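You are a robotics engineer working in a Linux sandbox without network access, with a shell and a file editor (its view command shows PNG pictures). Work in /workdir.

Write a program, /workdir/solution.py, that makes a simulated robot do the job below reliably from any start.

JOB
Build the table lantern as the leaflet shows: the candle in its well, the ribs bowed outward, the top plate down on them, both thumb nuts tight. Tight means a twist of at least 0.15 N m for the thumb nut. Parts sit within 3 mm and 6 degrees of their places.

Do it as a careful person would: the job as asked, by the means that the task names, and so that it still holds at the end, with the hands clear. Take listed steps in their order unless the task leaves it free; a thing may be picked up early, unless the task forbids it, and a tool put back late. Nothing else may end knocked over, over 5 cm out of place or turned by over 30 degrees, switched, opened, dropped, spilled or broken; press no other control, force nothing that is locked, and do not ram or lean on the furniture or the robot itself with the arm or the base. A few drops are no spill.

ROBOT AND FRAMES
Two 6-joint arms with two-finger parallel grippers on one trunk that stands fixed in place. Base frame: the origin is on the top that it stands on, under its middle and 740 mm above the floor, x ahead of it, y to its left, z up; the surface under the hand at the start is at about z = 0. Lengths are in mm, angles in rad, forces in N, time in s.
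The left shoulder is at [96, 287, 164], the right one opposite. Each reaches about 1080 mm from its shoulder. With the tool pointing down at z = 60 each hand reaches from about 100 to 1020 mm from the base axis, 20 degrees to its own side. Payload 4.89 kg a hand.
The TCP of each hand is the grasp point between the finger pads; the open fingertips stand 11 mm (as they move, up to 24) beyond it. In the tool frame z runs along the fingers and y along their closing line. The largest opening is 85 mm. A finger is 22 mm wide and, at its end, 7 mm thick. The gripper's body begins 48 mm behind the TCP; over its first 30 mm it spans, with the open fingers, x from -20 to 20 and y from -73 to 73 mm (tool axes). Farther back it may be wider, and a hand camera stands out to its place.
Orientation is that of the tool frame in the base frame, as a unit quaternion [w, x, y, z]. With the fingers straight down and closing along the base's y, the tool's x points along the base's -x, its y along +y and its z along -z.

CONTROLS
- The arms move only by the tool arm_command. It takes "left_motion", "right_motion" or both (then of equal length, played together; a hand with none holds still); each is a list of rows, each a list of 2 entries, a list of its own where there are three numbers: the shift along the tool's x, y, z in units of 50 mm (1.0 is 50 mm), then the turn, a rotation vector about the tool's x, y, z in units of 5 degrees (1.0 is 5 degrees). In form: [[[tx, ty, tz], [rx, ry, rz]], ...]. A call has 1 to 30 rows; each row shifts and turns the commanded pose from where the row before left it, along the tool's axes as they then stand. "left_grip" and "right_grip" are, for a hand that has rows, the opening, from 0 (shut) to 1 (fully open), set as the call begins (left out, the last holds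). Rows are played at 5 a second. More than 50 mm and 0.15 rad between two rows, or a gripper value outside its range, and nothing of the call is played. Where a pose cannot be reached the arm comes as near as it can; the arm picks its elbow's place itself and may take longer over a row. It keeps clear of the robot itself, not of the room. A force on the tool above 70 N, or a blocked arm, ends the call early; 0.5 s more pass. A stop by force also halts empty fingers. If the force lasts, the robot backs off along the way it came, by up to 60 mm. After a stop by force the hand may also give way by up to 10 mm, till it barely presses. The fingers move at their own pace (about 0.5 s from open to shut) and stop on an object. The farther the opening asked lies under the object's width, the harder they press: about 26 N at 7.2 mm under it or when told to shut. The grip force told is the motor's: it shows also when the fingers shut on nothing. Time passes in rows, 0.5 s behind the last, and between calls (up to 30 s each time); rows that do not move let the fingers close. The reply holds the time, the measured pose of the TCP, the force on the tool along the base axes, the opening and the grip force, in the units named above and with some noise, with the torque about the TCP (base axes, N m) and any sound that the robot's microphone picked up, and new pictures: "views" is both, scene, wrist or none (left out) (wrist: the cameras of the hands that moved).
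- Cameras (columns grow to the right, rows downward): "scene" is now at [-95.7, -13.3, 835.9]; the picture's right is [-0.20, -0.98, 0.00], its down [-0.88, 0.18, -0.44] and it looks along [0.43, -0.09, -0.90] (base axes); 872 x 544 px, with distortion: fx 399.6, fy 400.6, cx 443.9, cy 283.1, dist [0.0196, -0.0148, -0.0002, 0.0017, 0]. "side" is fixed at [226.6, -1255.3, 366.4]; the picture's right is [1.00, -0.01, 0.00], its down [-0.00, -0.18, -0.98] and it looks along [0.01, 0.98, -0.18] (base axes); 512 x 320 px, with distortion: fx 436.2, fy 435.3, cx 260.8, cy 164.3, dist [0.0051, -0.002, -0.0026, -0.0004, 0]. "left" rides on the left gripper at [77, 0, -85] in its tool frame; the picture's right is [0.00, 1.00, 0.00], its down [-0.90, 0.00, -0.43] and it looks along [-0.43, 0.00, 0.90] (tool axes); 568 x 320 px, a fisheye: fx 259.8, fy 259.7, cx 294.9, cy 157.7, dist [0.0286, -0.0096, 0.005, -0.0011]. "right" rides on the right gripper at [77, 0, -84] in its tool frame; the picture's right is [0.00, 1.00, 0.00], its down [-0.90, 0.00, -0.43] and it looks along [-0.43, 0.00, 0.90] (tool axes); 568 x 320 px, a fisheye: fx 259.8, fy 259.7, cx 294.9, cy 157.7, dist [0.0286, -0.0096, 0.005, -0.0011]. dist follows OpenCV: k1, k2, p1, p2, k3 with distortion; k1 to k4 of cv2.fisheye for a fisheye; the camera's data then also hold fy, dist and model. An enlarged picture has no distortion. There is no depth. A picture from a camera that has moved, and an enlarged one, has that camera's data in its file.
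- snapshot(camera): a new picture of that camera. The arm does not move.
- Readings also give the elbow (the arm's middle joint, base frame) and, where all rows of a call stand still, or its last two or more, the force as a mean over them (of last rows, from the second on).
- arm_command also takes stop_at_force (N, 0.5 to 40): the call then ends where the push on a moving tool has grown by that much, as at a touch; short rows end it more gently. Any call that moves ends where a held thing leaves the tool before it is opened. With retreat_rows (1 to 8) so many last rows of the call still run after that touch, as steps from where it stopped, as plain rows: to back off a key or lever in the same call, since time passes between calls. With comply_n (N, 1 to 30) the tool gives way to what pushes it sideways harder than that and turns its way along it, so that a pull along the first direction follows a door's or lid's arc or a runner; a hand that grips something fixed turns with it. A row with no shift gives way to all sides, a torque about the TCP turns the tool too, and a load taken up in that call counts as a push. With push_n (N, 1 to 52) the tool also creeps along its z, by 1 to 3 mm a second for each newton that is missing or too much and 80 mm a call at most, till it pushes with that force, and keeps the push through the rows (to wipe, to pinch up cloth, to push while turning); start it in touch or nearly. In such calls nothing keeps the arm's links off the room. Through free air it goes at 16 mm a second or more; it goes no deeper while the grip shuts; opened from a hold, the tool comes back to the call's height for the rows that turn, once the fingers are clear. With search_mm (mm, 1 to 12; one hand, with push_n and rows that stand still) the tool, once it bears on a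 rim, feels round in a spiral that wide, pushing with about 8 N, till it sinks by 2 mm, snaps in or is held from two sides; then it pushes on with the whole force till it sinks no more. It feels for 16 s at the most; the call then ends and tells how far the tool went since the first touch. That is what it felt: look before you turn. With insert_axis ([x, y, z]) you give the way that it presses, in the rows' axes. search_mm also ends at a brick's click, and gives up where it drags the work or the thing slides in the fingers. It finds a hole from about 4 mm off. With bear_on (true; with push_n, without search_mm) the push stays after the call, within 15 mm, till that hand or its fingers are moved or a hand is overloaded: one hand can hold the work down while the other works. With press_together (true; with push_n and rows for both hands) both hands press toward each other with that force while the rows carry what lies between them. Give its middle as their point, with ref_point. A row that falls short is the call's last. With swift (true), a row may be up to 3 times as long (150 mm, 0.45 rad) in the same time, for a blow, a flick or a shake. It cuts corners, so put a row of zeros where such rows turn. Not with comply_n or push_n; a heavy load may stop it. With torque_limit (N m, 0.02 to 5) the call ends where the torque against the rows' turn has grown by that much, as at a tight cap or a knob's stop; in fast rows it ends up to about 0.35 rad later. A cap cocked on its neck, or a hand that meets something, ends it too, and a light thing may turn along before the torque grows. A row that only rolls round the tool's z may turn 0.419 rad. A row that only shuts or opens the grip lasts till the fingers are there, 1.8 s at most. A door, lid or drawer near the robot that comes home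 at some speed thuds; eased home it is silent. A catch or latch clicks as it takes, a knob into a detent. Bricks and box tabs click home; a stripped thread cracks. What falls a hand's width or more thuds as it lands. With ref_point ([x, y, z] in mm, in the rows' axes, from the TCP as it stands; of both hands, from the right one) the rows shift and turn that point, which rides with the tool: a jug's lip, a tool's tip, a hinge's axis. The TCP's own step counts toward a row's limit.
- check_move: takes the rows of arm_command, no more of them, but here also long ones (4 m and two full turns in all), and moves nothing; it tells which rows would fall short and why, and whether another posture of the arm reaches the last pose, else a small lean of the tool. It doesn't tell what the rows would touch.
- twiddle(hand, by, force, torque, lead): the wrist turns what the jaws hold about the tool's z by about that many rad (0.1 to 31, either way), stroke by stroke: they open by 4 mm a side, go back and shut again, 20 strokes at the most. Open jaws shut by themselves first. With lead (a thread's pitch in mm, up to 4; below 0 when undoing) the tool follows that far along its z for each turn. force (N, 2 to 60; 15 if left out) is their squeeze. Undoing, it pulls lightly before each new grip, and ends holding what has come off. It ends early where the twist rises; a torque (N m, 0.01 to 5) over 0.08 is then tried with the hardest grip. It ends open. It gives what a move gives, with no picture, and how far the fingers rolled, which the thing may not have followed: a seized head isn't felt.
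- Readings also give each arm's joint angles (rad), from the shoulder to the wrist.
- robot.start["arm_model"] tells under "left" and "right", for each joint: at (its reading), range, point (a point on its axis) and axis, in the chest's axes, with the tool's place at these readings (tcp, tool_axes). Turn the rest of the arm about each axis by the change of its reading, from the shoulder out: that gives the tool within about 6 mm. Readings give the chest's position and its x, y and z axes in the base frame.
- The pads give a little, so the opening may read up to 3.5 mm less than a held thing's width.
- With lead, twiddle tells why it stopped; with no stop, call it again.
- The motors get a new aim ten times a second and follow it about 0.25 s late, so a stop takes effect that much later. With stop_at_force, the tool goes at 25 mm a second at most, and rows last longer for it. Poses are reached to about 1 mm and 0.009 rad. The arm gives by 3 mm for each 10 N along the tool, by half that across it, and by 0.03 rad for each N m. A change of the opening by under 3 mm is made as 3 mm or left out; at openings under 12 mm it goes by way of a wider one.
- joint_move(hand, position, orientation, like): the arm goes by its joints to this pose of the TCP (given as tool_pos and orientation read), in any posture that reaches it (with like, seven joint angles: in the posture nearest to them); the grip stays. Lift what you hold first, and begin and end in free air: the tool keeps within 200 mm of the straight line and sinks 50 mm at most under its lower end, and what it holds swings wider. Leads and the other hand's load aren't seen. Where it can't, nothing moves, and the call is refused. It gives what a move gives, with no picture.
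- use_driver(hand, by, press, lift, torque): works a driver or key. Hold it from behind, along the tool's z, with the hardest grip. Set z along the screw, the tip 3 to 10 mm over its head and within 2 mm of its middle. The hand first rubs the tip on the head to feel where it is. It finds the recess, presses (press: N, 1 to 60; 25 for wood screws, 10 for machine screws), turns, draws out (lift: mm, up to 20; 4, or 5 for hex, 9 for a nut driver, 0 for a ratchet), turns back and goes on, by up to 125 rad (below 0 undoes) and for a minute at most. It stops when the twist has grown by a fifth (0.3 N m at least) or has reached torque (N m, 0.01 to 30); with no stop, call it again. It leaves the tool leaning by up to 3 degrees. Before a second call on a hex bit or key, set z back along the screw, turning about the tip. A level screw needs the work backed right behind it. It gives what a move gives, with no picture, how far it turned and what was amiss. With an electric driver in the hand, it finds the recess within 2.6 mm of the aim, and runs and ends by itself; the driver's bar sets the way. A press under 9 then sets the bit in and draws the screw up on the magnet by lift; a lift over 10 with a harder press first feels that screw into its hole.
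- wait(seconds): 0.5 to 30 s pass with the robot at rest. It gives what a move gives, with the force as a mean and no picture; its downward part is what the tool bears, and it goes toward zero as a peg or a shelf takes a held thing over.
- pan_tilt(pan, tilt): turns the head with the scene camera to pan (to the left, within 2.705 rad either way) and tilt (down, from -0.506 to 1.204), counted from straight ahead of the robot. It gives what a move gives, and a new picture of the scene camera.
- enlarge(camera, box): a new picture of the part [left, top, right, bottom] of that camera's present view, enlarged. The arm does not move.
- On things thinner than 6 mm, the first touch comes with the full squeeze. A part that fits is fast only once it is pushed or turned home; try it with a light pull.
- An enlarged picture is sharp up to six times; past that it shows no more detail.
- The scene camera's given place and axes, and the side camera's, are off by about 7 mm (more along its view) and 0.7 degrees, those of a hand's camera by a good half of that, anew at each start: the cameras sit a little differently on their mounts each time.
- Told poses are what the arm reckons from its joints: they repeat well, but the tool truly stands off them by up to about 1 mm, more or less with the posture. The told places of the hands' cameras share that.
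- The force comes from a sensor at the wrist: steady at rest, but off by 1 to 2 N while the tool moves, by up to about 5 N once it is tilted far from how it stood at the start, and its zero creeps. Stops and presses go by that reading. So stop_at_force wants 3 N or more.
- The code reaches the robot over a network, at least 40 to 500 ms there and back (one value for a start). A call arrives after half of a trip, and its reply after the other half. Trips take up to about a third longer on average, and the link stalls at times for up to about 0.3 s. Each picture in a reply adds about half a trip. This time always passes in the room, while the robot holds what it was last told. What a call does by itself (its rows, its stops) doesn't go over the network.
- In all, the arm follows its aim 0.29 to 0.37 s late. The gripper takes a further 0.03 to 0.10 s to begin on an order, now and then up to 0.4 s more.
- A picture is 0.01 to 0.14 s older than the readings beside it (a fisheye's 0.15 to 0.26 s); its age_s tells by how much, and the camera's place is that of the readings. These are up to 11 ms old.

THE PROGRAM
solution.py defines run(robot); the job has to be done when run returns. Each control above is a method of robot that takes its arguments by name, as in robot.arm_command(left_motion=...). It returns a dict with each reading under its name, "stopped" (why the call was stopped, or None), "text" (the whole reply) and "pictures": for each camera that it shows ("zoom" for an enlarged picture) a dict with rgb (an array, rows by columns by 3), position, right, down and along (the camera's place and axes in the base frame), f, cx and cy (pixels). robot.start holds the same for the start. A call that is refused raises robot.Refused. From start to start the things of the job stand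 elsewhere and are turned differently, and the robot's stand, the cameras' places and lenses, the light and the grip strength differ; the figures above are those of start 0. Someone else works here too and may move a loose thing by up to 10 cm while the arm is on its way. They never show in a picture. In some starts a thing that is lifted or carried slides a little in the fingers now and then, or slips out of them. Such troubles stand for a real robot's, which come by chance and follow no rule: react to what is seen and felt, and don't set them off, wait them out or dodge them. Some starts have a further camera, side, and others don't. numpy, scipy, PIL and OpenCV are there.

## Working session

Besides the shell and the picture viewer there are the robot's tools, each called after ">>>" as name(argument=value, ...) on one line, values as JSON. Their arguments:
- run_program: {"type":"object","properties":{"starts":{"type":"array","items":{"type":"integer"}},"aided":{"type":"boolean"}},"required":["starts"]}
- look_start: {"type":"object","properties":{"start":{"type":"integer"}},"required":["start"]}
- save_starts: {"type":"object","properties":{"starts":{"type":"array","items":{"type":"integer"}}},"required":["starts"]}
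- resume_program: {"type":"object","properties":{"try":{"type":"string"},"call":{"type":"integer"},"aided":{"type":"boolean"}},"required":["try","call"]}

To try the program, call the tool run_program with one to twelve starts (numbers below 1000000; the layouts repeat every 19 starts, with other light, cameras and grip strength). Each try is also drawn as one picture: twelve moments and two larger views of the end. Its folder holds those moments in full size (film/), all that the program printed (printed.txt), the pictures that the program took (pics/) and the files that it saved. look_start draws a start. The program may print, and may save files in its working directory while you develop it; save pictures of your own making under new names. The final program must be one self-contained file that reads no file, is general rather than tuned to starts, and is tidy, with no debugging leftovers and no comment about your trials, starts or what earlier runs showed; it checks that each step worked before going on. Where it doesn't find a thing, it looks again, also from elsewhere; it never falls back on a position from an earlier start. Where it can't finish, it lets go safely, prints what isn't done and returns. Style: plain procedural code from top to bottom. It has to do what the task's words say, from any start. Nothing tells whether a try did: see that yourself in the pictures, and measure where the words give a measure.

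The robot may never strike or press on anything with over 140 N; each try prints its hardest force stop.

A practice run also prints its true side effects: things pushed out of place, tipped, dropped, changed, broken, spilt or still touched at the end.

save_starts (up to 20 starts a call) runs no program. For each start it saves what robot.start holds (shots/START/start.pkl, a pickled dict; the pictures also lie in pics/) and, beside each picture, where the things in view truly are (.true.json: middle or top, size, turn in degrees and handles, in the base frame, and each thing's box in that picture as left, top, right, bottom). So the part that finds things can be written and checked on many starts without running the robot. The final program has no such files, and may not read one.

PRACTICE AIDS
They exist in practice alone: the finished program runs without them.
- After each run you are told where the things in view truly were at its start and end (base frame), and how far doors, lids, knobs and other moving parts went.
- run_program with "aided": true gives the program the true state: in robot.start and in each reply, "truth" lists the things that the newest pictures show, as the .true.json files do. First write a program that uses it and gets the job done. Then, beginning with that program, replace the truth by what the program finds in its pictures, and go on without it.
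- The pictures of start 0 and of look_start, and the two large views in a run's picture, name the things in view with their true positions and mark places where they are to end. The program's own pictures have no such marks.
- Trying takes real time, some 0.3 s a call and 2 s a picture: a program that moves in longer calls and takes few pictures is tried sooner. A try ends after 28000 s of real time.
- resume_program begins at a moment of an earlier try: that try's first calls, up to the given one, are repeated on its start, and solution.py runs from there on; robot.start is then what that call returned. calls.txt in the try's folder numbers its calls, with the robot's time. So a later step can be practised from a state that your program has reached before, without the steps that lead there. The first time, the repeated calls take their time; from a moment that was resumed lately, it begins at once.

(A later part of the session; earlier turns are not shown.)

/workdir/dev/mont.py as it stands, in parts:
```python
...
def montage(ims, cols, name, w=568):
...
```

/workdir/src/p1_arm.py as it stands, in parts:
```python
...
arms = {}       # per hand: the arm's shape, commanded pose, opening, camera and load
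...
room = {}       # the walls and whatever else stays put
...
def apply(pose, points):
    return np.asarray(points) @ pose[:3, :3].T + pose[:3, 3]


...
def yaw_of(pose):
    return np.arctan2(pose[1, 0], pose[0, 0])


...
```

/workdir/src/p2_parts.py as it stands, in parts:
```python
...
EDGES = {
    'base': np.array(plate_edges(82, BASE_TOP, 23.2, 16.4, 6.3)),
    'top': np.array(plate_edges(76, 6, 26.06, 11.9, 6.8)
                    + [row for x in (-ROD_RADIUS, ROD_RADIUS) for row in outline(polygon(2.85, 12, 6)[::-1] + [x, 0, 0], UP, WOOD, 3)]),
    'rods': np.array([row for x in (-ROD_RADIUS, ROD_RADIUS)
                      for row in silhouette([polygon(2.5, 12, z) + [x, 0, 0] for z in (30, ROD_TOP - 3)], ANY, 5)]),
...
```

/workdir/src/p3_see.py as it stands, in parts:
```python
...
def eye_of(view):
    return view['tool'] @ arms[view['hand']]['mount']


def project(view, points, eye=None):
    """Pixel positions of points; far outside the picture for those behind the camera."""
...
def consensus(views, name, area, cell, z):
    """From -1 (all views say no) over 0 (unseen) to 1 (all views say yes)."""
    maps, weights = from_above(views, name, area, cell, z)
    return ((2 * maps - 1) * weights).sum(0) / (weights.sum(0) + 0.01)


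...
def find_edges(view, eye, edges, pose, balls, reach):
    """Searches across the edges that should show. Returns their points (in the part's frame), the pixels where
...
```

```bash
cd /workdir; cat src/p4_look.py; cat src/p5_do.py; cat dev/debug.py; cat dev/build.sh
```

```text
# ---------------------------------------------------------------- looking round

PARTS = {'base': 1, 'top': 1, 'rib': 6, 'candle': 1, 'nut': 2}
LIKELY = {'base': 0.55, 'top': 0.5, 'rib': 0.42, 'candle': 0.45, 'nut': 0.45}   # pattern score that counts as a find
SURE = {'base': 0.45, 'top': 0.45, 'rib': 0.4, 'candle': 0.4, 'nut': 0.45}      # share of edges that confirms it
LOOKOUTS = [(300, 300), (300, -300), (130, 230), (480, 330), (300, 480), (170, 0), (450, -330), (420, 0), (150, -250)]
ALL_ROUND = np.radians(np.arange(0, 360, 30))


def get_ready(robot):
    """Learns the arms and cameras from the first readings, and lifts both hands."""
    note(robot.start)
    for hand in HANDS:
        picture = robot.start['pictures'][hand]
        mount = inverse(tool_pose(hand)) @ camera_pose(picture)
        arms[hand] = arm_shape(robot.start, hand)
        arms[hand].update({'aim': tool_pose(hand), 'width': 85.0, 'load': None, 'lens': picture,
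                           'mount': mount, 'told mount': mount})
    balls = np.vstack([arm_balls(hand, joints_for(hand, arms[hand]['aim'])) for hand in HANDS])
    room['walls'] = np.maximum((balls[:, :2] + balls[:, 3:]).max(0) - 10, [570, 530])
    room['floor'] = 200.0
    room['fixed'] = {'mast': np.vstack([beads([-10, 0, 0], [-10, 0, 50], 72, 30), beads([-20, 0, 70], [-110, 0, 840], 45, 30)])}
    for hand in HANDS:
        aim = arms[hand]['aim']
        slide(robot, hand, shift(z=max(380 - aim[2, 3], 0)) @ aim, **{hand + '_grip': 1.0})


def viewpoint(point, height, yaw):
    """The tool's pose, fingers down at this height, from which its camera sees the point well clear of the fingers."""
    ahead = 0.22 * (height + 85 - point[2]) - 77
    return shift(point[0], point[1], height) @ turn(z=yaw) @ shift(-ahead) @ DOWN


def look_over(robot, point, height, yaws=ALL_ROUND, hands=HANDS):
    """Takes a hand to where it sees the point from above. Returns that hand, or None if neither can."""
    options = []
    for hand in hands:
        for yaw in yaws:
            for rise in (0, 70):
                pose = viewpoint(point, height + rise, yaw)
                spare = room_at(hand, [pose], arms[hand]['width'], load=load_balls(hand))
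                if spare > 5:
                    options.append((min(spare, 30) / 10 - effort(hand, pose) - rise / 30, hand, pose))
    for _, hand, pose in sorted(options, key=lambda option: -option[0])[:5]:
        make_room(robot, hand, [pose])
        if find_route(hand, pose, obstacles(hand)) is not None:
            travel(robot, hand, pose)
            return hand
    return None


def first_looks(robot):
    """Pictures ahead and back from where the hands stand, to find the walls and the leaflets."""
    views = [snapshot(robot, hand) for hand in HANDS]
    map_room(views)
    for hand in HANDS:
        joints = joints_for(hand, arms[hand]['aim'])[0]
        turned = [posture(hand, [*joints[:5], roll])[0][0] for roll in (2.7, -2.7, 2.0, -2.0, 1.4, -1.4)]
        for pose in turned:
            if find_route(hand, pose, obstacles(hand)) is not None:
                travel(robot, hand, pose)
                views.append(snapshot(robot, hand))
                break
    map_room(views)
    return views


def search(robot, kind, count, views):
    """Poses of so many parts of this kind, from these pictures and as many more, from elsewhere, as it takes."""
    for lookout in [*LOOKOUTS, None]:
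        matches = [pose for score, pose in spot(views, kind, count) if score > LIKELY[kind]]
        if len(matches) == count:
            return matches
        hand = lookout and look_over(robot, (*lookout, 0), 330)
        if hand:
            views.append(snapshot(robot, hand))
    raise Trouble(f'cannot find every {kind}')


def points_of(kind, pose):
    return apply(pose, EDGES[kind][:, :3])


def level(pose, z=0.0):
    return shift(pose[0, 3], pose[1, 3], z) @ turn(z=yaw_of(pose))


def calibrate(robot, hand, views):
    """Finds how the camera truly sits on the hand, and the base's pose, from looks at it from several sides."""
    base = things['base']['pose']
    first = 1 if joints_for(hand, arms[hand]['aim'])[0, 5] < 0 else -1
    spots = [shift(base[0, 3] + x, base[1, 3] + y, z) @ DOWN
             for z in (260, 310, 360) for x, y in ((0, 0), (60, 0), (0, -60), (0, 60), (100, -80), (100, 80))]
    close = []
    for roll, aside in ((-2.4, 0), (-0.8, 0), (0.8, 0), (2.4, 0), (2.4, 90)):
        poses = [posture(hand, [*joints[:5], first * roll])[0][0] @ shift(y=way * aside)
                 for joints in joints_for(hand, spots) for way in (-1, 1)]
        pose = next((pose for pose in poses if room_at(hand, [pose], 85) > 5), None)
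        if pose is not None:
            go(robot, hand, pose)
            close.append(close_up(robot, hand, points_of('base', base)))
            views.append(snapshot(robot, hand))
    close = [view for view in close if view is not None]
    if len(close) < 3:
        raise Trouble(f'the {hand} hand cannot look at the base')
    mount = arms[hand]['mount']
    for reach in (10, 2):
        base, share, error = fit_edges(close, 'base', base, [20, 20, 0.3, 0.002, 0.002, 0.2], reach,
                                       mount_slack=[4, 4, 4, 0.01, 0.01, 0.01])
        base = level(base)
        arms[hand]['mount'] = arms[hand]['mount'] @ error
    if share < 0.75:
        arms[hand]['mount'] = mount
        raise Trouble(f'the base does not show clearly to the {hand} hand')
    things['base']['pose'] = with_rods(close, base)


def with_rods(views, base):
    """The base's pose, turned so that its x axis runs through the rods."""
    poses = [base @ turn(z=k * np.pi / 3) for k in range(3)]
    return max(poses, key=lambda pose: fit_edges(views, 'rods', pose, [0.1, 0.1, 0, 0.001, 0.001, 0], 0.6)[1])


def with_holes(view, top):
    """The top plate's pose, turned so that its x axis runs through the holes for the rods."""
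    def wood(pose):
        points = apply(pose, [polygon(1, 6, 6) + [x, 0, 0] for x in (-ROD_RADIUS, ROD_RADIUS)])
        return sample(colour_class(view, 'wood'), project(view, points)).mean(1).max()
    return min((top @ turn(z=k * np.pi / 3) for k in range(3)), key=wood)


def survey(robot):
    """Finds the room's bounds and every part, and calibrates both hand cameras."""
    views = first_looks(robot)
    things['base'] = dict(kind='base', pose=search(robot, 'base', 1, views)[0])
    for hand in HANDS[::-1]:
        calibrate(robot, hand, views)
    map_room(views)
    for kind in ('top', 'rib', 'candle', 'nut'):
        for index, pose in enumerate(search(robot, kind, PARTS[kind], views)):
            things[f'{kind} {index + 1}' if PARTS[kind] > 1 else kind] = dict(kind=kind, pose=pose)
            if kind == 'rib':
                room['fixed'][f'rack {index + 1}'] = placed(pose, BALLS['rack'])
    room['floor'] = 0.0


# ---------------------------------------------------------------- looking closely

def screens(*names):
    """The parts, other than these, that may be in the way of a look."""
    return np.vstack([placed(thing['pose'], BALLS[thing['kind']]) for name, thing in things.items() if name not in names])


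def measure(robot, hand, name, slack, reach, guess=None):
    """Fits a part to a close-up of where it should be. Returns its pose and whether it is surely there."""
    kind = things[name]['kind']
    guess = things[name]['pose'] if guess is None else guess
    view = close_up(robot, hand, points_of(kind, guess))
    if view is None:
        return guess, False
    guesses = [guess @ turn(z=k * np.pi / 18) for k in range(3 if kind == 'nut' else 1)]
    pose, share, _ = max((fit_edges([view], kind, pose, slack, reach, screens(name)) for pose in guesses), key=lambda fit: fit[1])
    if kind == 'top' and share > SURE[kind] and arms[hand]['load'] != name:
        pose = with_holes(view, pose)
    return pose, share > SURE[kind]


def examine(robot, hand, name):
    """Brings the pose of a standing part up to date, looking round for it if it is not where it was.
    Returns how far it was off."""
    kind, before = things[name]['kind'], things[name]['pose']
    slack = [5, 5, 0.5, 0.003, 0.003, 0 if kind == 'candle' else 0.1]
    pose, sure = measure(robot, hand, name, slack, 4)
    if not sure:
        x, y = before[:2, 3]
        matches = spot([snapshot(robot, hand)], kind, PARTS[kind], (x - 220, x + 220, y - 220, y + 220))
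        others = [thing['pose'] for key, thing in things.items() if key != name and thing['kind'] == kind]
        matches = [pose for score, pose in matches if score > LIKELY[kind] and all(apart(pose, other)[0] > 20 for other in others)]
        if matches:
            pose, sure = measure(robot, hand, name, slack, 4, matches[0])
    if not sure:
        raise Trouble(f'the {name} is not where it was')
    things[name]['pose'] = pose
    return apart(pose, before)[0]


def check_load(robot, hand):
    """Makes sure that the hand still holds its part, and measures how the part sits in the fingers."""
    arm = arms[hand]
    name = arm['load']
    kind = things[name]['kind']
    if abs(readings[hand + '_width'] - GRIP_WIDTH[kind]) > 4:
        raise Trouble(f'the {name} is not in the fingers')
    view = close_up(robot, hand, points_of(kind, tool_pose(hand) @ arm['hold']))
    guess = view['tool'] @ arm['hold']
    pivot = inverse(arm['hold']) @ shift(z=8)
    fits = [fit_edges([view], kind, guess, [0.5, 0.5, 3, 0.01, 0.01, 0.01], 1.5, pivot=pivot)]
    if fits[0][1] < SURE[kind]:
        raise Trouble(f'cannot see how the {name} sits in the fingers')
    arm['hold'] = inverse(view['tool']) @ fits[0][0]
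    things[name]['pose'] = fits[0][0]
    return view['tool']


# ---------------------------------------------------------------- taking and putting

GRIP_WIDTH = {'rib': 6, 'top': 6, 'candle': 38, 'nut': 25}
OPEN_WIDTH = {'rib': 17, 'top': 30, 'candle': 54, 'nut': 41}
ENTRY = {'rib': TENON, 'top': ROD_TOP - BASE_TOP - RIB_HEIGHT, 'candle': BASE_TOP - WELL_FLOOR, 'nut': 0}   # how deep it goes in
LOOK_FROM = {'rib': 75, 'top': 130, 'candle': 110, 'nut': 150}   # how far above its grasp the hand looks at it


def grasps(kind):
    """Ways to take a standing part: the tool's pose in the part's frame."""
    if kind == 'rib':
        return [shift(out, 0, RIB_HEIGHT - depth) @ DOWN for out, depth in ((20, 15), (20, 10), (14, 2), (8, -7))]
    if kind == 'top':
        return [shift(z=36) @ turn(z=yaw) @ DOWN for yaw in (-np.pi / 2, np.pi / 2)]
    return [shift(z=40 if kind == 'candle' else 27) @ turn(z=yaw + np.pi / 12) @ DOWN for yaw in ALL_ROUND]


def above(pose, height):
    return shift(z=height) @ pose


def choose(names, seats):
    """The best part among these, hand, grasp and seat (in the base's frame)."""
    options = []
    for hand in HANDS:
        kind = things[names[0]]['kind']
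        width = OPEN_WIDTH[kind]
        for grasp in grasps(kind):
            takes = [(room_at(hand, [above(things[name]['pose'] @ grasp, rise) for rise in (0, 30, LOOK_FROM[kind])], width, [name]), name)
                     for name in names]
            if max(takes)[0] < 0:
                continue
            puts = [(room_at(hand, [above(things['base']['pose'] @ seat @ grasp, rise) for rise in (0, 30, 80)], width), index)
                    for index, seat in enumerate(seats)]
            for (take, name), (put, index) in ((a, b) for a in takes for b in puts if min(a[0], b[0]) > 1):
                merit = min(take, 15) / 3 + min(put, 6) - grasp[2, 3] / 2 - effort(hand, above(things[name]['pose'] @ grasp, 100)) / 2
                options.append((merit, name, hand, grasp, index))
    if not options:
        raise Trouble(f'neither hand can bring the {names[0]} to its place')
    return max(options, key=lambda option: option[0])[1:]


def nearest_turn(pose, kind, like):
    """The same placing of a symmetrical part, with its frame turned as near as can be to that of another pose."""
    fold = {'rib': 1, 'top': 2, 'base': 2, 'nut': 12, 'candle': 360}[kind]
    step = 2 * np.pi / fold
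    return pose @ turn(z=step * np.round(yaw_of(inverse(pose) @ like) / step))


def take(robot, hand, name, grasp):
    """Takes a part and lifts it."""
    kind = things[name]['kind']
    pose = things[name]['pose']
    set_fingers(robot, hand, OPEN_WIDTH[kind])
    go(robot, hand, above(pose @ grasp, LOOK_FROM[kind]), [pose @ grasp])
    if examine(robot, hand, name) > 15:
        raise Trouble(f'the {name} has been moved')
    things[name]['pose'] = nearest_turn(things[name]['pose'], kind, pose)
    goal = level(things[name]['pose'], things[name]['pose'][2, 3]) @ grasp
    if room_at(hand, [goal], OPEN_WIDTH[kind], [name]) < 0:
        raise Trouble(f'no room to take the {name}')
    slide(robot, hand, above(goal, 50))
    align(robot, hand, above(goal, 50))
    if slide(robot, hand, above(arms[hand]['aim'], -50), 8, stop_at_force=10):
        raise Trouble(f'the fingers met something on the way to the {name}')
    set_fingers(robot, hand, 0)
    arms[hand]['load'] = name
    arms[hand]['hold'] = inverse(tool_pose(hand)) @ things[name]['pose']
    arms[hand]['hold'][1, 3] = 0
    check_load(robot, hand)
    slide(robot, hand, above(arms[hand]['aim'], 15), 4)
    slide(robot, hand, above(arms[hand]['aim'], 45), 15)


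def align(robot, hand, goal, tool=None, point=(0, 0, 0), tolerance=0.4):
    """Nudges the hand until a point of the tool's frame stands over where it is to be at the goal pose."""
    for _ in range(5):
        pose = tool_pose(hand)
        if tool is not None:
            pose[:3, :3] = tool[:3, :3]
        error = apply(goal, point) - apply(pose, point)
        if np.hypot(*error[:2]) < tolerance and abs(error[2]) < 1:
            break
        slide(robot, hand, shift(*error * 0.8) @ arms[hand]['aim'], 10)


def bring(robot, hand, seat):
    """Carries the part to just above where it enters its seat (in the base's frame), and lines it up."""
    arm = arms[hand]
    kind = things[arm['load']]['kind']

    def goal(height):
        return above(things['base']['pose'] @ seat, ENTRY[kind] + height) @ inverse(arm['hold'])

    go(robot, hand, goal(45), [goal(0)])
    for height in (10, 2):
        check_load(robot, hand)
        if kind != 'top':
            examine(robot, hand, 'base')
        slide(robot, hand, goal(height), 10)
    tool = check_load(robot, hand)
    align(robot, hand, goal(2), tool, arm['hold'][:3, 3])


def put(robot, hand, seat):
    """Lowers the part into its seat and lets go."""
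    arm = arms[hand]
    name = arm['load']
    kind = things[name]['kind']
    bring(robot, hand, seat)
    stopped = slide(robot, hand, above(arm['aim'], -6), 1, stop_at_force=6)
    stopped = stopped or slide(robot, hand, above(arm['aim'], 3 - ENTRY[kind]), 1.5, stop_at_force=6)
    check_load(robot, hand)
    if things[name]['pose'][2, 3] > seat[2, 3] + 2:
        raise Trouble(f'the {name} has not gone home')
    set_fingers(robot, hand, OPEN_WIDTH[kind])
    arm['load'] = None
    slide(robot, hand, above(arm['aim'], 40), 10)
    slide(robot, hand, above(arm['aim'], LOOK_FROM[kind] - 40))
    examine(robot, hand, 'base')
    pose, sure = measure(robot, hand, name, [2, 2, 3, 0.03, 0.03, 0.03], 2, things['base']['pose'] @ seat)
    things[name]['pose'] = pose


def install(robot, names, seats):
    name, hand, grasp, index = choose(names, seats)
    take(robot, hand, name, grasp)
    put(robot, hand, seats[index])
    return name, index


def run(robot):
    get_ready(robot)
    survey(robot)
    install(robot, ['candle'], [shift(z=WELL_FLOOR) @ turn(z=yaw) for yaw in ALL_ROUND / 2] + [shift(z=WELL_FLOOR) @ turn(z=yaw + np.pi) for yaw in ALL_ROUND / 2])
    ribs = [name for name in things if things[name]['kind'] == 'rib']
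    for half in ([0, 1, 2], [3, 4, 5]):
        while half:
            name, index = install(robot, ribs, [slot(k) for k in half])
            ribs.remove(name)
            half.pop(index)
    install(robot, ['top'], [shift(z=BASE_TOP + RIB_HEIGHT) @ turn(z=yaw) for yaw in (0, np.pi)])


# ================= development logging (not part of the program)
import pickle, copy, time as _time, traceback as _tb
np.set_printoptions(suppress=True, precision=2, linewidth=200)
_log = open('log.txt', 'w', buffering=1)
_fits, _spots, _depth, _calls = [], [], [0], [0]
def _p(*a): print('%4d %4.0f' % (_calls[0], readings.get('clock', 0)) + ' ' * _depth[0], *a, file=_log)
def _ps(T): return '(%.1f %.1f %.1f|%.1f t%.1f)' % (*T[:3, 3], np.degrees(yaw_of(T)), np.degrees(np.arccos(np.clip(abs(T[2, 2]), 0, 1))))
def _short(a):
    if isinstance(a, np.ndarray): return _ps(a) if a.shape == (4, 4) else str(a) if a.size < 7 else '..'
    if isinstance(a, (list, tuple)): return '[' + ' '.join(map(_short, a)) + ']' if len(a) < 7 else '[%d]' % len(a)
    if isinstance(a, (float, np.floating)): return '%.2f' % a
    if isinstance(a, (str, int, bool, np.bool_)) or a is None: return str(a)
    return ''
def _trace(name):
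    f = globals().get(name)
    if f is None: return
    def g(*a, **k):
        _p(name, *map(_short, a)); _depth[0] += 1
        try:
            r = f(*a, **k)
            if r is not None: _p('->', _short(r))
            return r
        except Trouble as e:
            if not hasattr(e, 'seen'): e.seen = 1; _p('TROUBLE', e)
            raise
        finally: _depth[0] -= 1
    globals()[name] = g
for _n in TRACE: _trace(_n)
_fit = fit_edges
def fit_edges(views, kind, guess, slack, reach, *a, **k):
    r = _fit(views, kind, guess, slack, reach, *a, **k)
    d = inverse(guess) @ r[0]
    _p('fit#%d' % len(_fits), kind, '%.2f' % r[1], _ps(r[0]), d[:3, 3], np.degrees(rotvec(d)))
    _fits.append(dict(views=views, kind=kind, guess=guess, slack=slack, reach=reach, a=a, k=k, r=r, mount={h: arms[h]['mount'] for h in HANDS}))
    return r
_spot = spot
def spot(views, kind, count, *a, **k):
    r = _spot(views, kind, count + 1, *a, **k)
    _p('spot#%d' % len(_spots), kind, len(views), *['%.2f(%d %d|%d)' % (s, *p[:2, 3], np.degrees(yaw_of(p))) for s, p in r])
    _spots.append(dict(views=list(views), kind=kind, count=count, a=a, room=copy.deepcopy(room), mount={h: arms[h]['mount'] for h in HANDS}))
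    return r[:count]
_map = map_room
def map_room(views):
    r = _map(views)
    _p('room', room['walls'], *['%.2f(%d %d|%d)' % (s, *p[:2, 3], np.degrees(yaw_of(p))) for s, p in r or []])
    return r
_play = play
def play(robot, hand, poses, **k):
    r = _play(robot, hand, poses, **k)
    if r or any('grip' not in x for x in k): _p('play', hand, k, _ps(tool_pose(hand)), 'short', (tool_pose(hand) - poses[-1])[:3, 3], 'F', readings[hand + '_ft_force'], 'w', readings[hand + '_width'], (r or '')[:150])
    return r
class _Robot:
    def __init__(s, robot): s.robot = robot; s.start = robot.start; s.Refused = robot.Refused
    def __getattr__(s, n):
        def f(**k):
            try: r = getattr(s.robot, n)(**k)
            finally: _calls[0] += 1
            if n in ('twiddle',) or 'search_mm' in k or 'torque_limit' in k:
                _p(n, {a: b for a, b in k.items() if 'motion' not in a}, '|'.join(l for l in r['text'].split('\n') if not l.startswith(('left_', 'right_', 'chest', 'head', 'clock')))[:400])
            if DUMP_STATE: pickle.dump((arms, things, room), open('state_%d.pkl' % _calls[0], 'wb')) if _calls[0] in DUMP_STATE else 0
            return r
        return f
_run = run
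def run(robot):
    t = _time.time()
    try: _run(_Robot(robot))
    except Exception: print(_tb.format_exc()[-700:], file=_log); print(_tb.format_exc().split('\n')[-2])
    _p('end; real', round(_time.time() - t), 'cpu', round(_time.process_time()))
    for v in [v for f in _fits + _spots for v in f['views']]: v.pop('tones', None)
    pickle.dump(dict(fits=_fits, spots=_spots, arms=arms, room=room, things=things, calls=_calls[0]), open('log.pkl', 'wb'))
#!/bin/bash
# usage: build.sh [extra.py ...]   (development build with logging)
cd /workdir
{ cat src/p*.py; echo; echo "TRACE = 'calibrate choose take put bring go look_over examine check_load align search screw tighten recover find_again hand_over put_down restore seat_it'.split(); DUMP_STATE = ()"; for f in "$@"; do cat $f; done; cat dev/debug.py; } > solution.py
python3 -m py_compile solution.py
```

```bash
cd /workdir; cat runs/014_start0/log.txt | cut -c1-260; ls runs/014_start0 runs/014_start0/pics | head -70; cat dev/fake.py; cat dev/mont.py
```

```text
   4    3 room [684. 628.] 0.88(436 -24|4) 0.32(468 -660|-4) 0.31(668 408|2)
   8   16 room [684. 628.] 0.52(164 -12|26) 0.32(672 408|0) 0.32(468 -660|-4)
   8   16 search  base 1 [   ]
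   8   16  spot#0 base 4 0.79(240 22|25) 0.41(250 -295|55)
   8   16  -> [(240.0 22.5 0.0|25.0 t0.0)]
   8   16 calibrate  right [   ]
   8   16  go  right (240.0 22.5 260.0|94.1 t0.0)
  11   22  go  right (240.0 22.5 260.0|-174.2 t0.0)
  14   26  go  right (240.0 22.5 260.0|-82.6 t0.0)
  17   31  go  right (240.0 22.5 260.0|9.1 t0.0)
  20   36  go  right (225.8 111.4 260.0|9.1 t0.0)
  23   39  fit#0 base 0.99 (241.9 19.0 -0.0|27.0 t0.0) [ 0.2  -4.   -0.02] [-0.02  0.03  2.03]
  23   39  fit#1 base 0.99 (241.9 19.0 0.0|27.0 t0.0) [-0. -0.  0.] [-0.02  0.02 -0.  ]
  23   39  fit#2 rods 0.26 (241.8 19.0 0.0|27.0 t0.1) [-0.08  0.08  0.  ] [-0.04 -0.05 -0.  ]
  23   39  fit#3 rods 0.03 (241.9 19.0 0.0|87.0 t0.0) [-0.  0.  0.] [-0. -0. -0.]
  23   39  fit#4 rods 0.02 (241.9 19.0 0.0|147.0 t0.0) [0.01 0.   0.  ] [-0.  0. -0.]
  23   39 calibrate  left [9]
  23   39  go  left (241.9 19.0 260.0|-90.4 t0.0)
  27   48  go  left (241.9 19.0 260.0|178.0 t0.0)
  30   54  go  left (241.9 19.0 260.0|86.3 t0.0)
  33   58  go  left (241.9 19.0 260.0|-5.4 t0.0)
  36   63  go  left (250.3 108.6 260.0|-5.4 t0.0)
  39   66  fit#5 base 0.98 (241.8 20.1 0.0|27.2 t0.0) [0.48 1.02 0.01] [0.01 0.03 0.18]
  39   66  fit#6 base 0.98 (241.8 20.1 -0.0|27.2 t0.0) [-0. -0. -0.] [ 0.    0.03 -0.01]
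  39   66  fit#7 rods 0.25 (241.9 20.1 0.0|27.2 t0.0) [ 0.04 -0.04  0.  ] [0.02 0.03 0.  ]
  39   66  fit#8 rods 0.02 (241.8 20.1 0.0|87.2 t0.0) [0.01 0.   0.  ] [-0.  0.  0.]
  39   66  fit#9 rods 0.02 (241.8 20.1 0.0|147.2 t0.0) [-0.  0.  0.] [-0. -0.  0.]
  39   66 room [684. 628.] 0.84(440 -12|2) 0.47(192 -452|9) 0.32(672 408|0)
  39   66 search  top 1 [14]
  39   66  spot#1 top 14 0.91(242 -307|55) 0.32(317 -350|15)
  39   66  -> [(242.5 -307.5 0.0|55.0 t0.0)]
  39   66 search  rib 6 [14]
  39   66  spot#2 rib 14 0.49(355 220|80) 0.48(357 -117|-80) 0.41(272 220|100) 0.39(315 -120|-90) 0.38(270 -120|-90) 0.33(315 220|89) 0.32(377 -445|-30)
  39   66  look_over  [300 300 0] 330
  40   84   -> left
  41   84  spot#3 rib 15 0.45(357 -117|-80) 0.42(357 222|80) 0.42(272 222|100) 0.39(315 -120|-90) 0.38(270 -120|-90) 0.35(315 220|89) 0.32(362 252|-100)
  41   84  look_over  [300 -300 0] 330
  42   98   -> right
  43   98  spot#4 rib 16 0.44(360 -120|-90) 0.42(357 222|80) 0.42(272 222|100) 0.39(315 -120|-90) 0.37(270 -120|-90) 0.35(315 220|89) 0.33(377 -445|-30)
  43   98  look_over  [130 230 0] 330
  44  111   -> left
  45  111  spot#5 rib 17 0.45(357 -117|-80) 0.43(270 220|89) 0.42(357 222|80) 0.39(315 -120|-90) 0.36(270 -120|-90) 0.35(315 220|89) 0.34(377 -445|-30)
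  45  111  look_over  [480 330 0] 330
  46  125   -> left
  47  125  spot#6 rib 18 0.45(357 -117|-80) 0.43(272 222|100) 0.42(360 220|89) 0.39(315 -120|-90) 0.36(270 -120|-90) 0.35(315 220|89) 0.34(377 -445|-30)
  47  125  look_over  [300 480 0] 330
  48  139   -> left
  49  139  spot#7 rib 19 0.45(357 -117|-80) 0.42(270 220|89) 0.42(360 220|89) 0.39(315 -120|-90) 0.36(270 -120|-90) 0.36(315 220|89) 0.34(377 -445|-30)
  49  139  look_over  [170 0 0] 330
  50  155   -> right
  51  155  spot#8 rib 20 0.45(357 -117|-80) 0.44(357 220|80) 0.41(270 220|89) 0.39(315 -120|-90) 0.37(315 220|89) 0.36(270 -120|-90) 0.34(377 -445|-30)
  51  155  look_over  [450 -330 0] 330
  52  171   -> right
  53  171  spot#9 rib 21 0.44(357 -117|-80) 0.44(357 220|80) 0.41(270 220|89) 0.39(315 -120|-90) 0.37(315 220|89) 0.36(270 -120|-90) 0.31(365 247|-109)
  53  171  look_over  [420 0 0] 330
  54  188   -> right
  55  188  spot#10 rib 22 0.43(357 220|80) 0.42(357 -117|-80) 0.41(270 220|89) 0.38(315 -120|-90) 0.37(270 -120|-90) 0.37(315 220|89) 0.30(365 247|-109)
  55  188  look_over  [150 -250 0] 330
  56  205   -> right
  57  205  spot#11 rib 23 0.43(357 220|80) 0.42(357 -117|-80) 0.41(270 220|89) 0.38(315 -120|-90) 0.38(270 -120|-90) 0.37(315 220|89) 0.30(365 247|-109)
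  57  205  TROUBLE cannot find every rib
Traceback (most recent call last):
  File "solution.py", line 1223, in run
    try: _run(_Robot(robot))
         ~~~~^^^^^^^^^^^^^^^
  File "solution.py", line 1145, in run
    survey(robot)
    ~~~~~~^^^^^^^
  File "solution.py", line 947, in survey
    for index, pose in enumerate(search(robot, kind, PARTS[kind], views)):
                                 ~~~~~~^^^^^^^^^^^^^^^^^^^^^^^^^^^^^^^^^
  File "solution.py", line 1177, in g
    r = f(*a, **k)
  File "solution.py", line 884, in search
    raise Trouble(f'cannot find every {kind}')
<run_path>.Trouble: cannot find every rib

  57  205 end; real 252 cpu 125
runs/014_start0:
calls.txt
film
film.png
log.pkl
log.txt
pics
printed.txt
solution.py

runs/014_start0/pics:
000_left.json
000_left.png
000_right.json
000_right.png
000_scene.json
000_scene.png
000_side.json
000_side.png
003_left.json
003_left.png
004_right.json
004_right.png
007_left.json
007_left.png
010_right.json
010_right.png
013_zoom.json
013_zoom.png
014_right.json
014_right.png
016_zoom.json
016_zoom.png
018_right.json
018_right.png
020_zoom.json
020_zoom.png
021_right.json
021_right.png
024_zoom.json
024_zoom.png
025_right.json
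025_right.png
028_zoom.json
028_zoom.png
029_right.json
029_right.png
033_zoom.json
033_zoom.png
034_left.json
034_left.png
037_zoom.json
037_zoom.png
038_left.json
038_left.png
040_zoom.json
040_zoom.png
042_left.json
042_left.png
044_zoom.json
044_zoom.png
045_left.json
045_left.png
048_zoom.json
048_zoom.png
049_left.json
049_left.png
052_left.json
052_left.png
055_right.json
import sys, pickle, numpy as np, time
sys.path.insert(0, '/workdir')
from scipy.spatial.transform import Rotation
import solution as S
class Fake:
    def __init__(s, n):
        s.start = pickle.load(open(f'/workdir/shots/{n}/start.pkl', 'rb')); s.r = dict(s.start); s.n = 0
    def arm_command(s, **k):
        for h in ('left', 'right'):
            if h + '_motion' in k:
                S.readings.update(s.r); T = S.tool_pose(h)
                assert len(k[h + '_motion']) <= 30
                for t, r in k[h + '_motion']:
                    assert np.linalg.norm(t) <= 1 and np.linalg.norm(r) * 5 <= np.degrees(0.15), (t, r)
                    T = T @ S.shift(*np.array(t) * 50) @ S.turn(*np.radians(r) * 5); s.n += 1
                q = Rotation.from_matrix(T[:3, :3]).as_quat()
                s.r[h + '_tool_pos'] = T[:3, 3].tolist(); s.r[h + '_orientation'] = [q[3], *q[:3]]
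                if h + '_grip' in k: s.r[h + '_width'] = k[h + '_grip'] * 85
        return dict(s.r)
    def snapshot(s, camera): return s.start
if __name__ == '__main__':
    for n in range(19):
        t = time.time(); f = Fake(n)
        try: S.run(f); print(n, f.n, round(time.time() - t, 1), S.room['walls'].round())
        except S.Trouble as e: print(n, e)
import sys, pickle, glob, cv2, numpy as np
def montage(ims, cols, name, w=568):
    ims=[cv2.resize(x,(w,int(x.shape[0]*w/x.shape[1])),interpolation=cv2.INTER_AREA) if x.shape[1]!=w else x for x in ims]
    rows=[]
    for i in range(0,len(ims),cols):
        g=ims[i:i+cols]; h=max(x.shape[0] for x in g)
        o=np.zeros((h,w*cols,3),np.uint8)
        for j,x in enumerate(g): o[:x.shape[0],j*w:j*w+w]=x
        rows.append(o)
    cv2.imwrite(name,np.vstack(rows))
def last(): return sorted(glob.glob('runs/*'),key=lambda s:int(s.split('/')[1].split('_')[0]))[-1]
if __name__=='__main__':
    L=pickle.load(open(last()+'/log.pkl','rb'))
    print([(i,l['tag'],'box' in l) for i,l in enumerate(L)])
    montage([L[int(i)]['cam']['rgb'][...,::-1] for i in sys.argv[2:]],3,sys.argv[1])
```

View /workdir/start0/pics/000_scene.png

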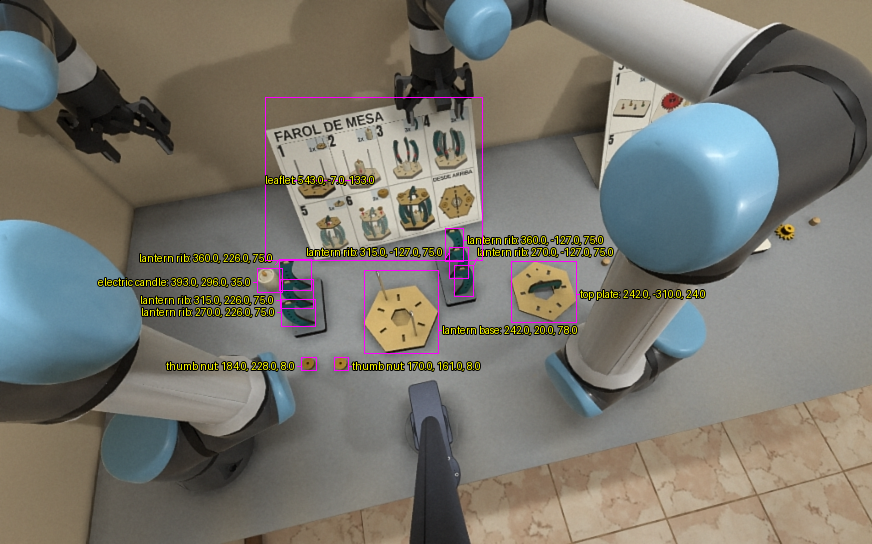

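```bash
cd /workdir; cat > dev/off.py <<'EOF'
import sys, pickle, glob, cv2, numpy as np, time, types
np.set_printoptions(suppress=True, precision=2, linewidth=200)
S = types.ModuleType('S')
src = ''.join(open(f).read() for f in sorted(glob.glob('/workdir/src/p*.py')))
exec(compile(src, 'src', 'exec'), S.__dict__)
sys.path.insert(0, '/workdir/dev')
from mont import montage
def load(run):
    L = pickle.load(open(glob.glob(f'/workdir/runs/{run}*')[0] + '/log.pkl', 'rb'))
    for k in ('arms', 'room', 'things'):
        getattr(S, k).clear(); getattr(S, k).update(L[k])
    return L
def use(e):
    for h in S.HANDS: S.arms[h]['mount'] = e['mount'][h]
    if 'room' in e:
        S.room.clear(); S.room.update({k: (dict(v) if isinstance(v, dict) else np.copy(v)) for k, v in e['room'].items()})
def ps(T): return '(%.1f %.1f %.1f|%.1f t%.1f)' % (*T[:3, 3], np.degrees(S.yaw_of(T)), np.degrees(np.arccos(np.clip(abs(T[2, 2]), 0, 1))))
def show(m): return ' '.join('%.2f(%d %d|%d)' % (s, *p[:2, 3], np.degrees(S.yaw_of(p))) for s, p in m)
def draw(view, kind, pose, balls=np.zeros((0, 4)), size=568):
    im = np.ascontiguousarray(view['rgb'][..., ::-1]); k = size / im.shape[1]
    im = cv2.resize(im, None, fx=k, fy=k, interpolation=cv2.INTER_CUBIC)
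    f = S.find_edges(view, S.eye_of(view), S.EDGES[kind], pose, balls, 0.6)
    if f is not None:
        px = S.project(view, S.apply(pose, f[0])); ok = f[4] & (abs(((px - f[1]) * f[2]).sum(1) / f[3]) < 0.3)
        for p, o in zip(px, ok): cv2.circle(im, tuple(np.round(((p + 0.5) * k - 0.5) * 16).astype(int)), 20, (0, 255, 0) if o else (0, 0, 255), -1, cv2.LINE_AA, 4)
    return im
EOF
cat > tmp/a.py <<'EOF'
import sys; sys.path.insert(0,'dev')
from off import *
L=load('014_start0'); e=L['spots'][2]; use(e); V=e['views']
montage([v['rgb'][...,::-1] for v in V[:14]],4,'tmp/a.png',450)
ims=[]
area=(150,480,-480,380)
for name,z in (('rib',78),('rib',108),('rib',134),('teal',78),('teal',134),('wood',141)):
    m=S.consensus(V,name,area,2.5,z)
    ims.append(cv2.cvtColor(((m[::-1,::-1]+1)*127).astype(np.uint8),cv2.COLOR_GRAY2BGR))
montage(ims,2,'tmp/b.png',860)
EOF
python3 tmp/a.py
```

```text
(no output)
```

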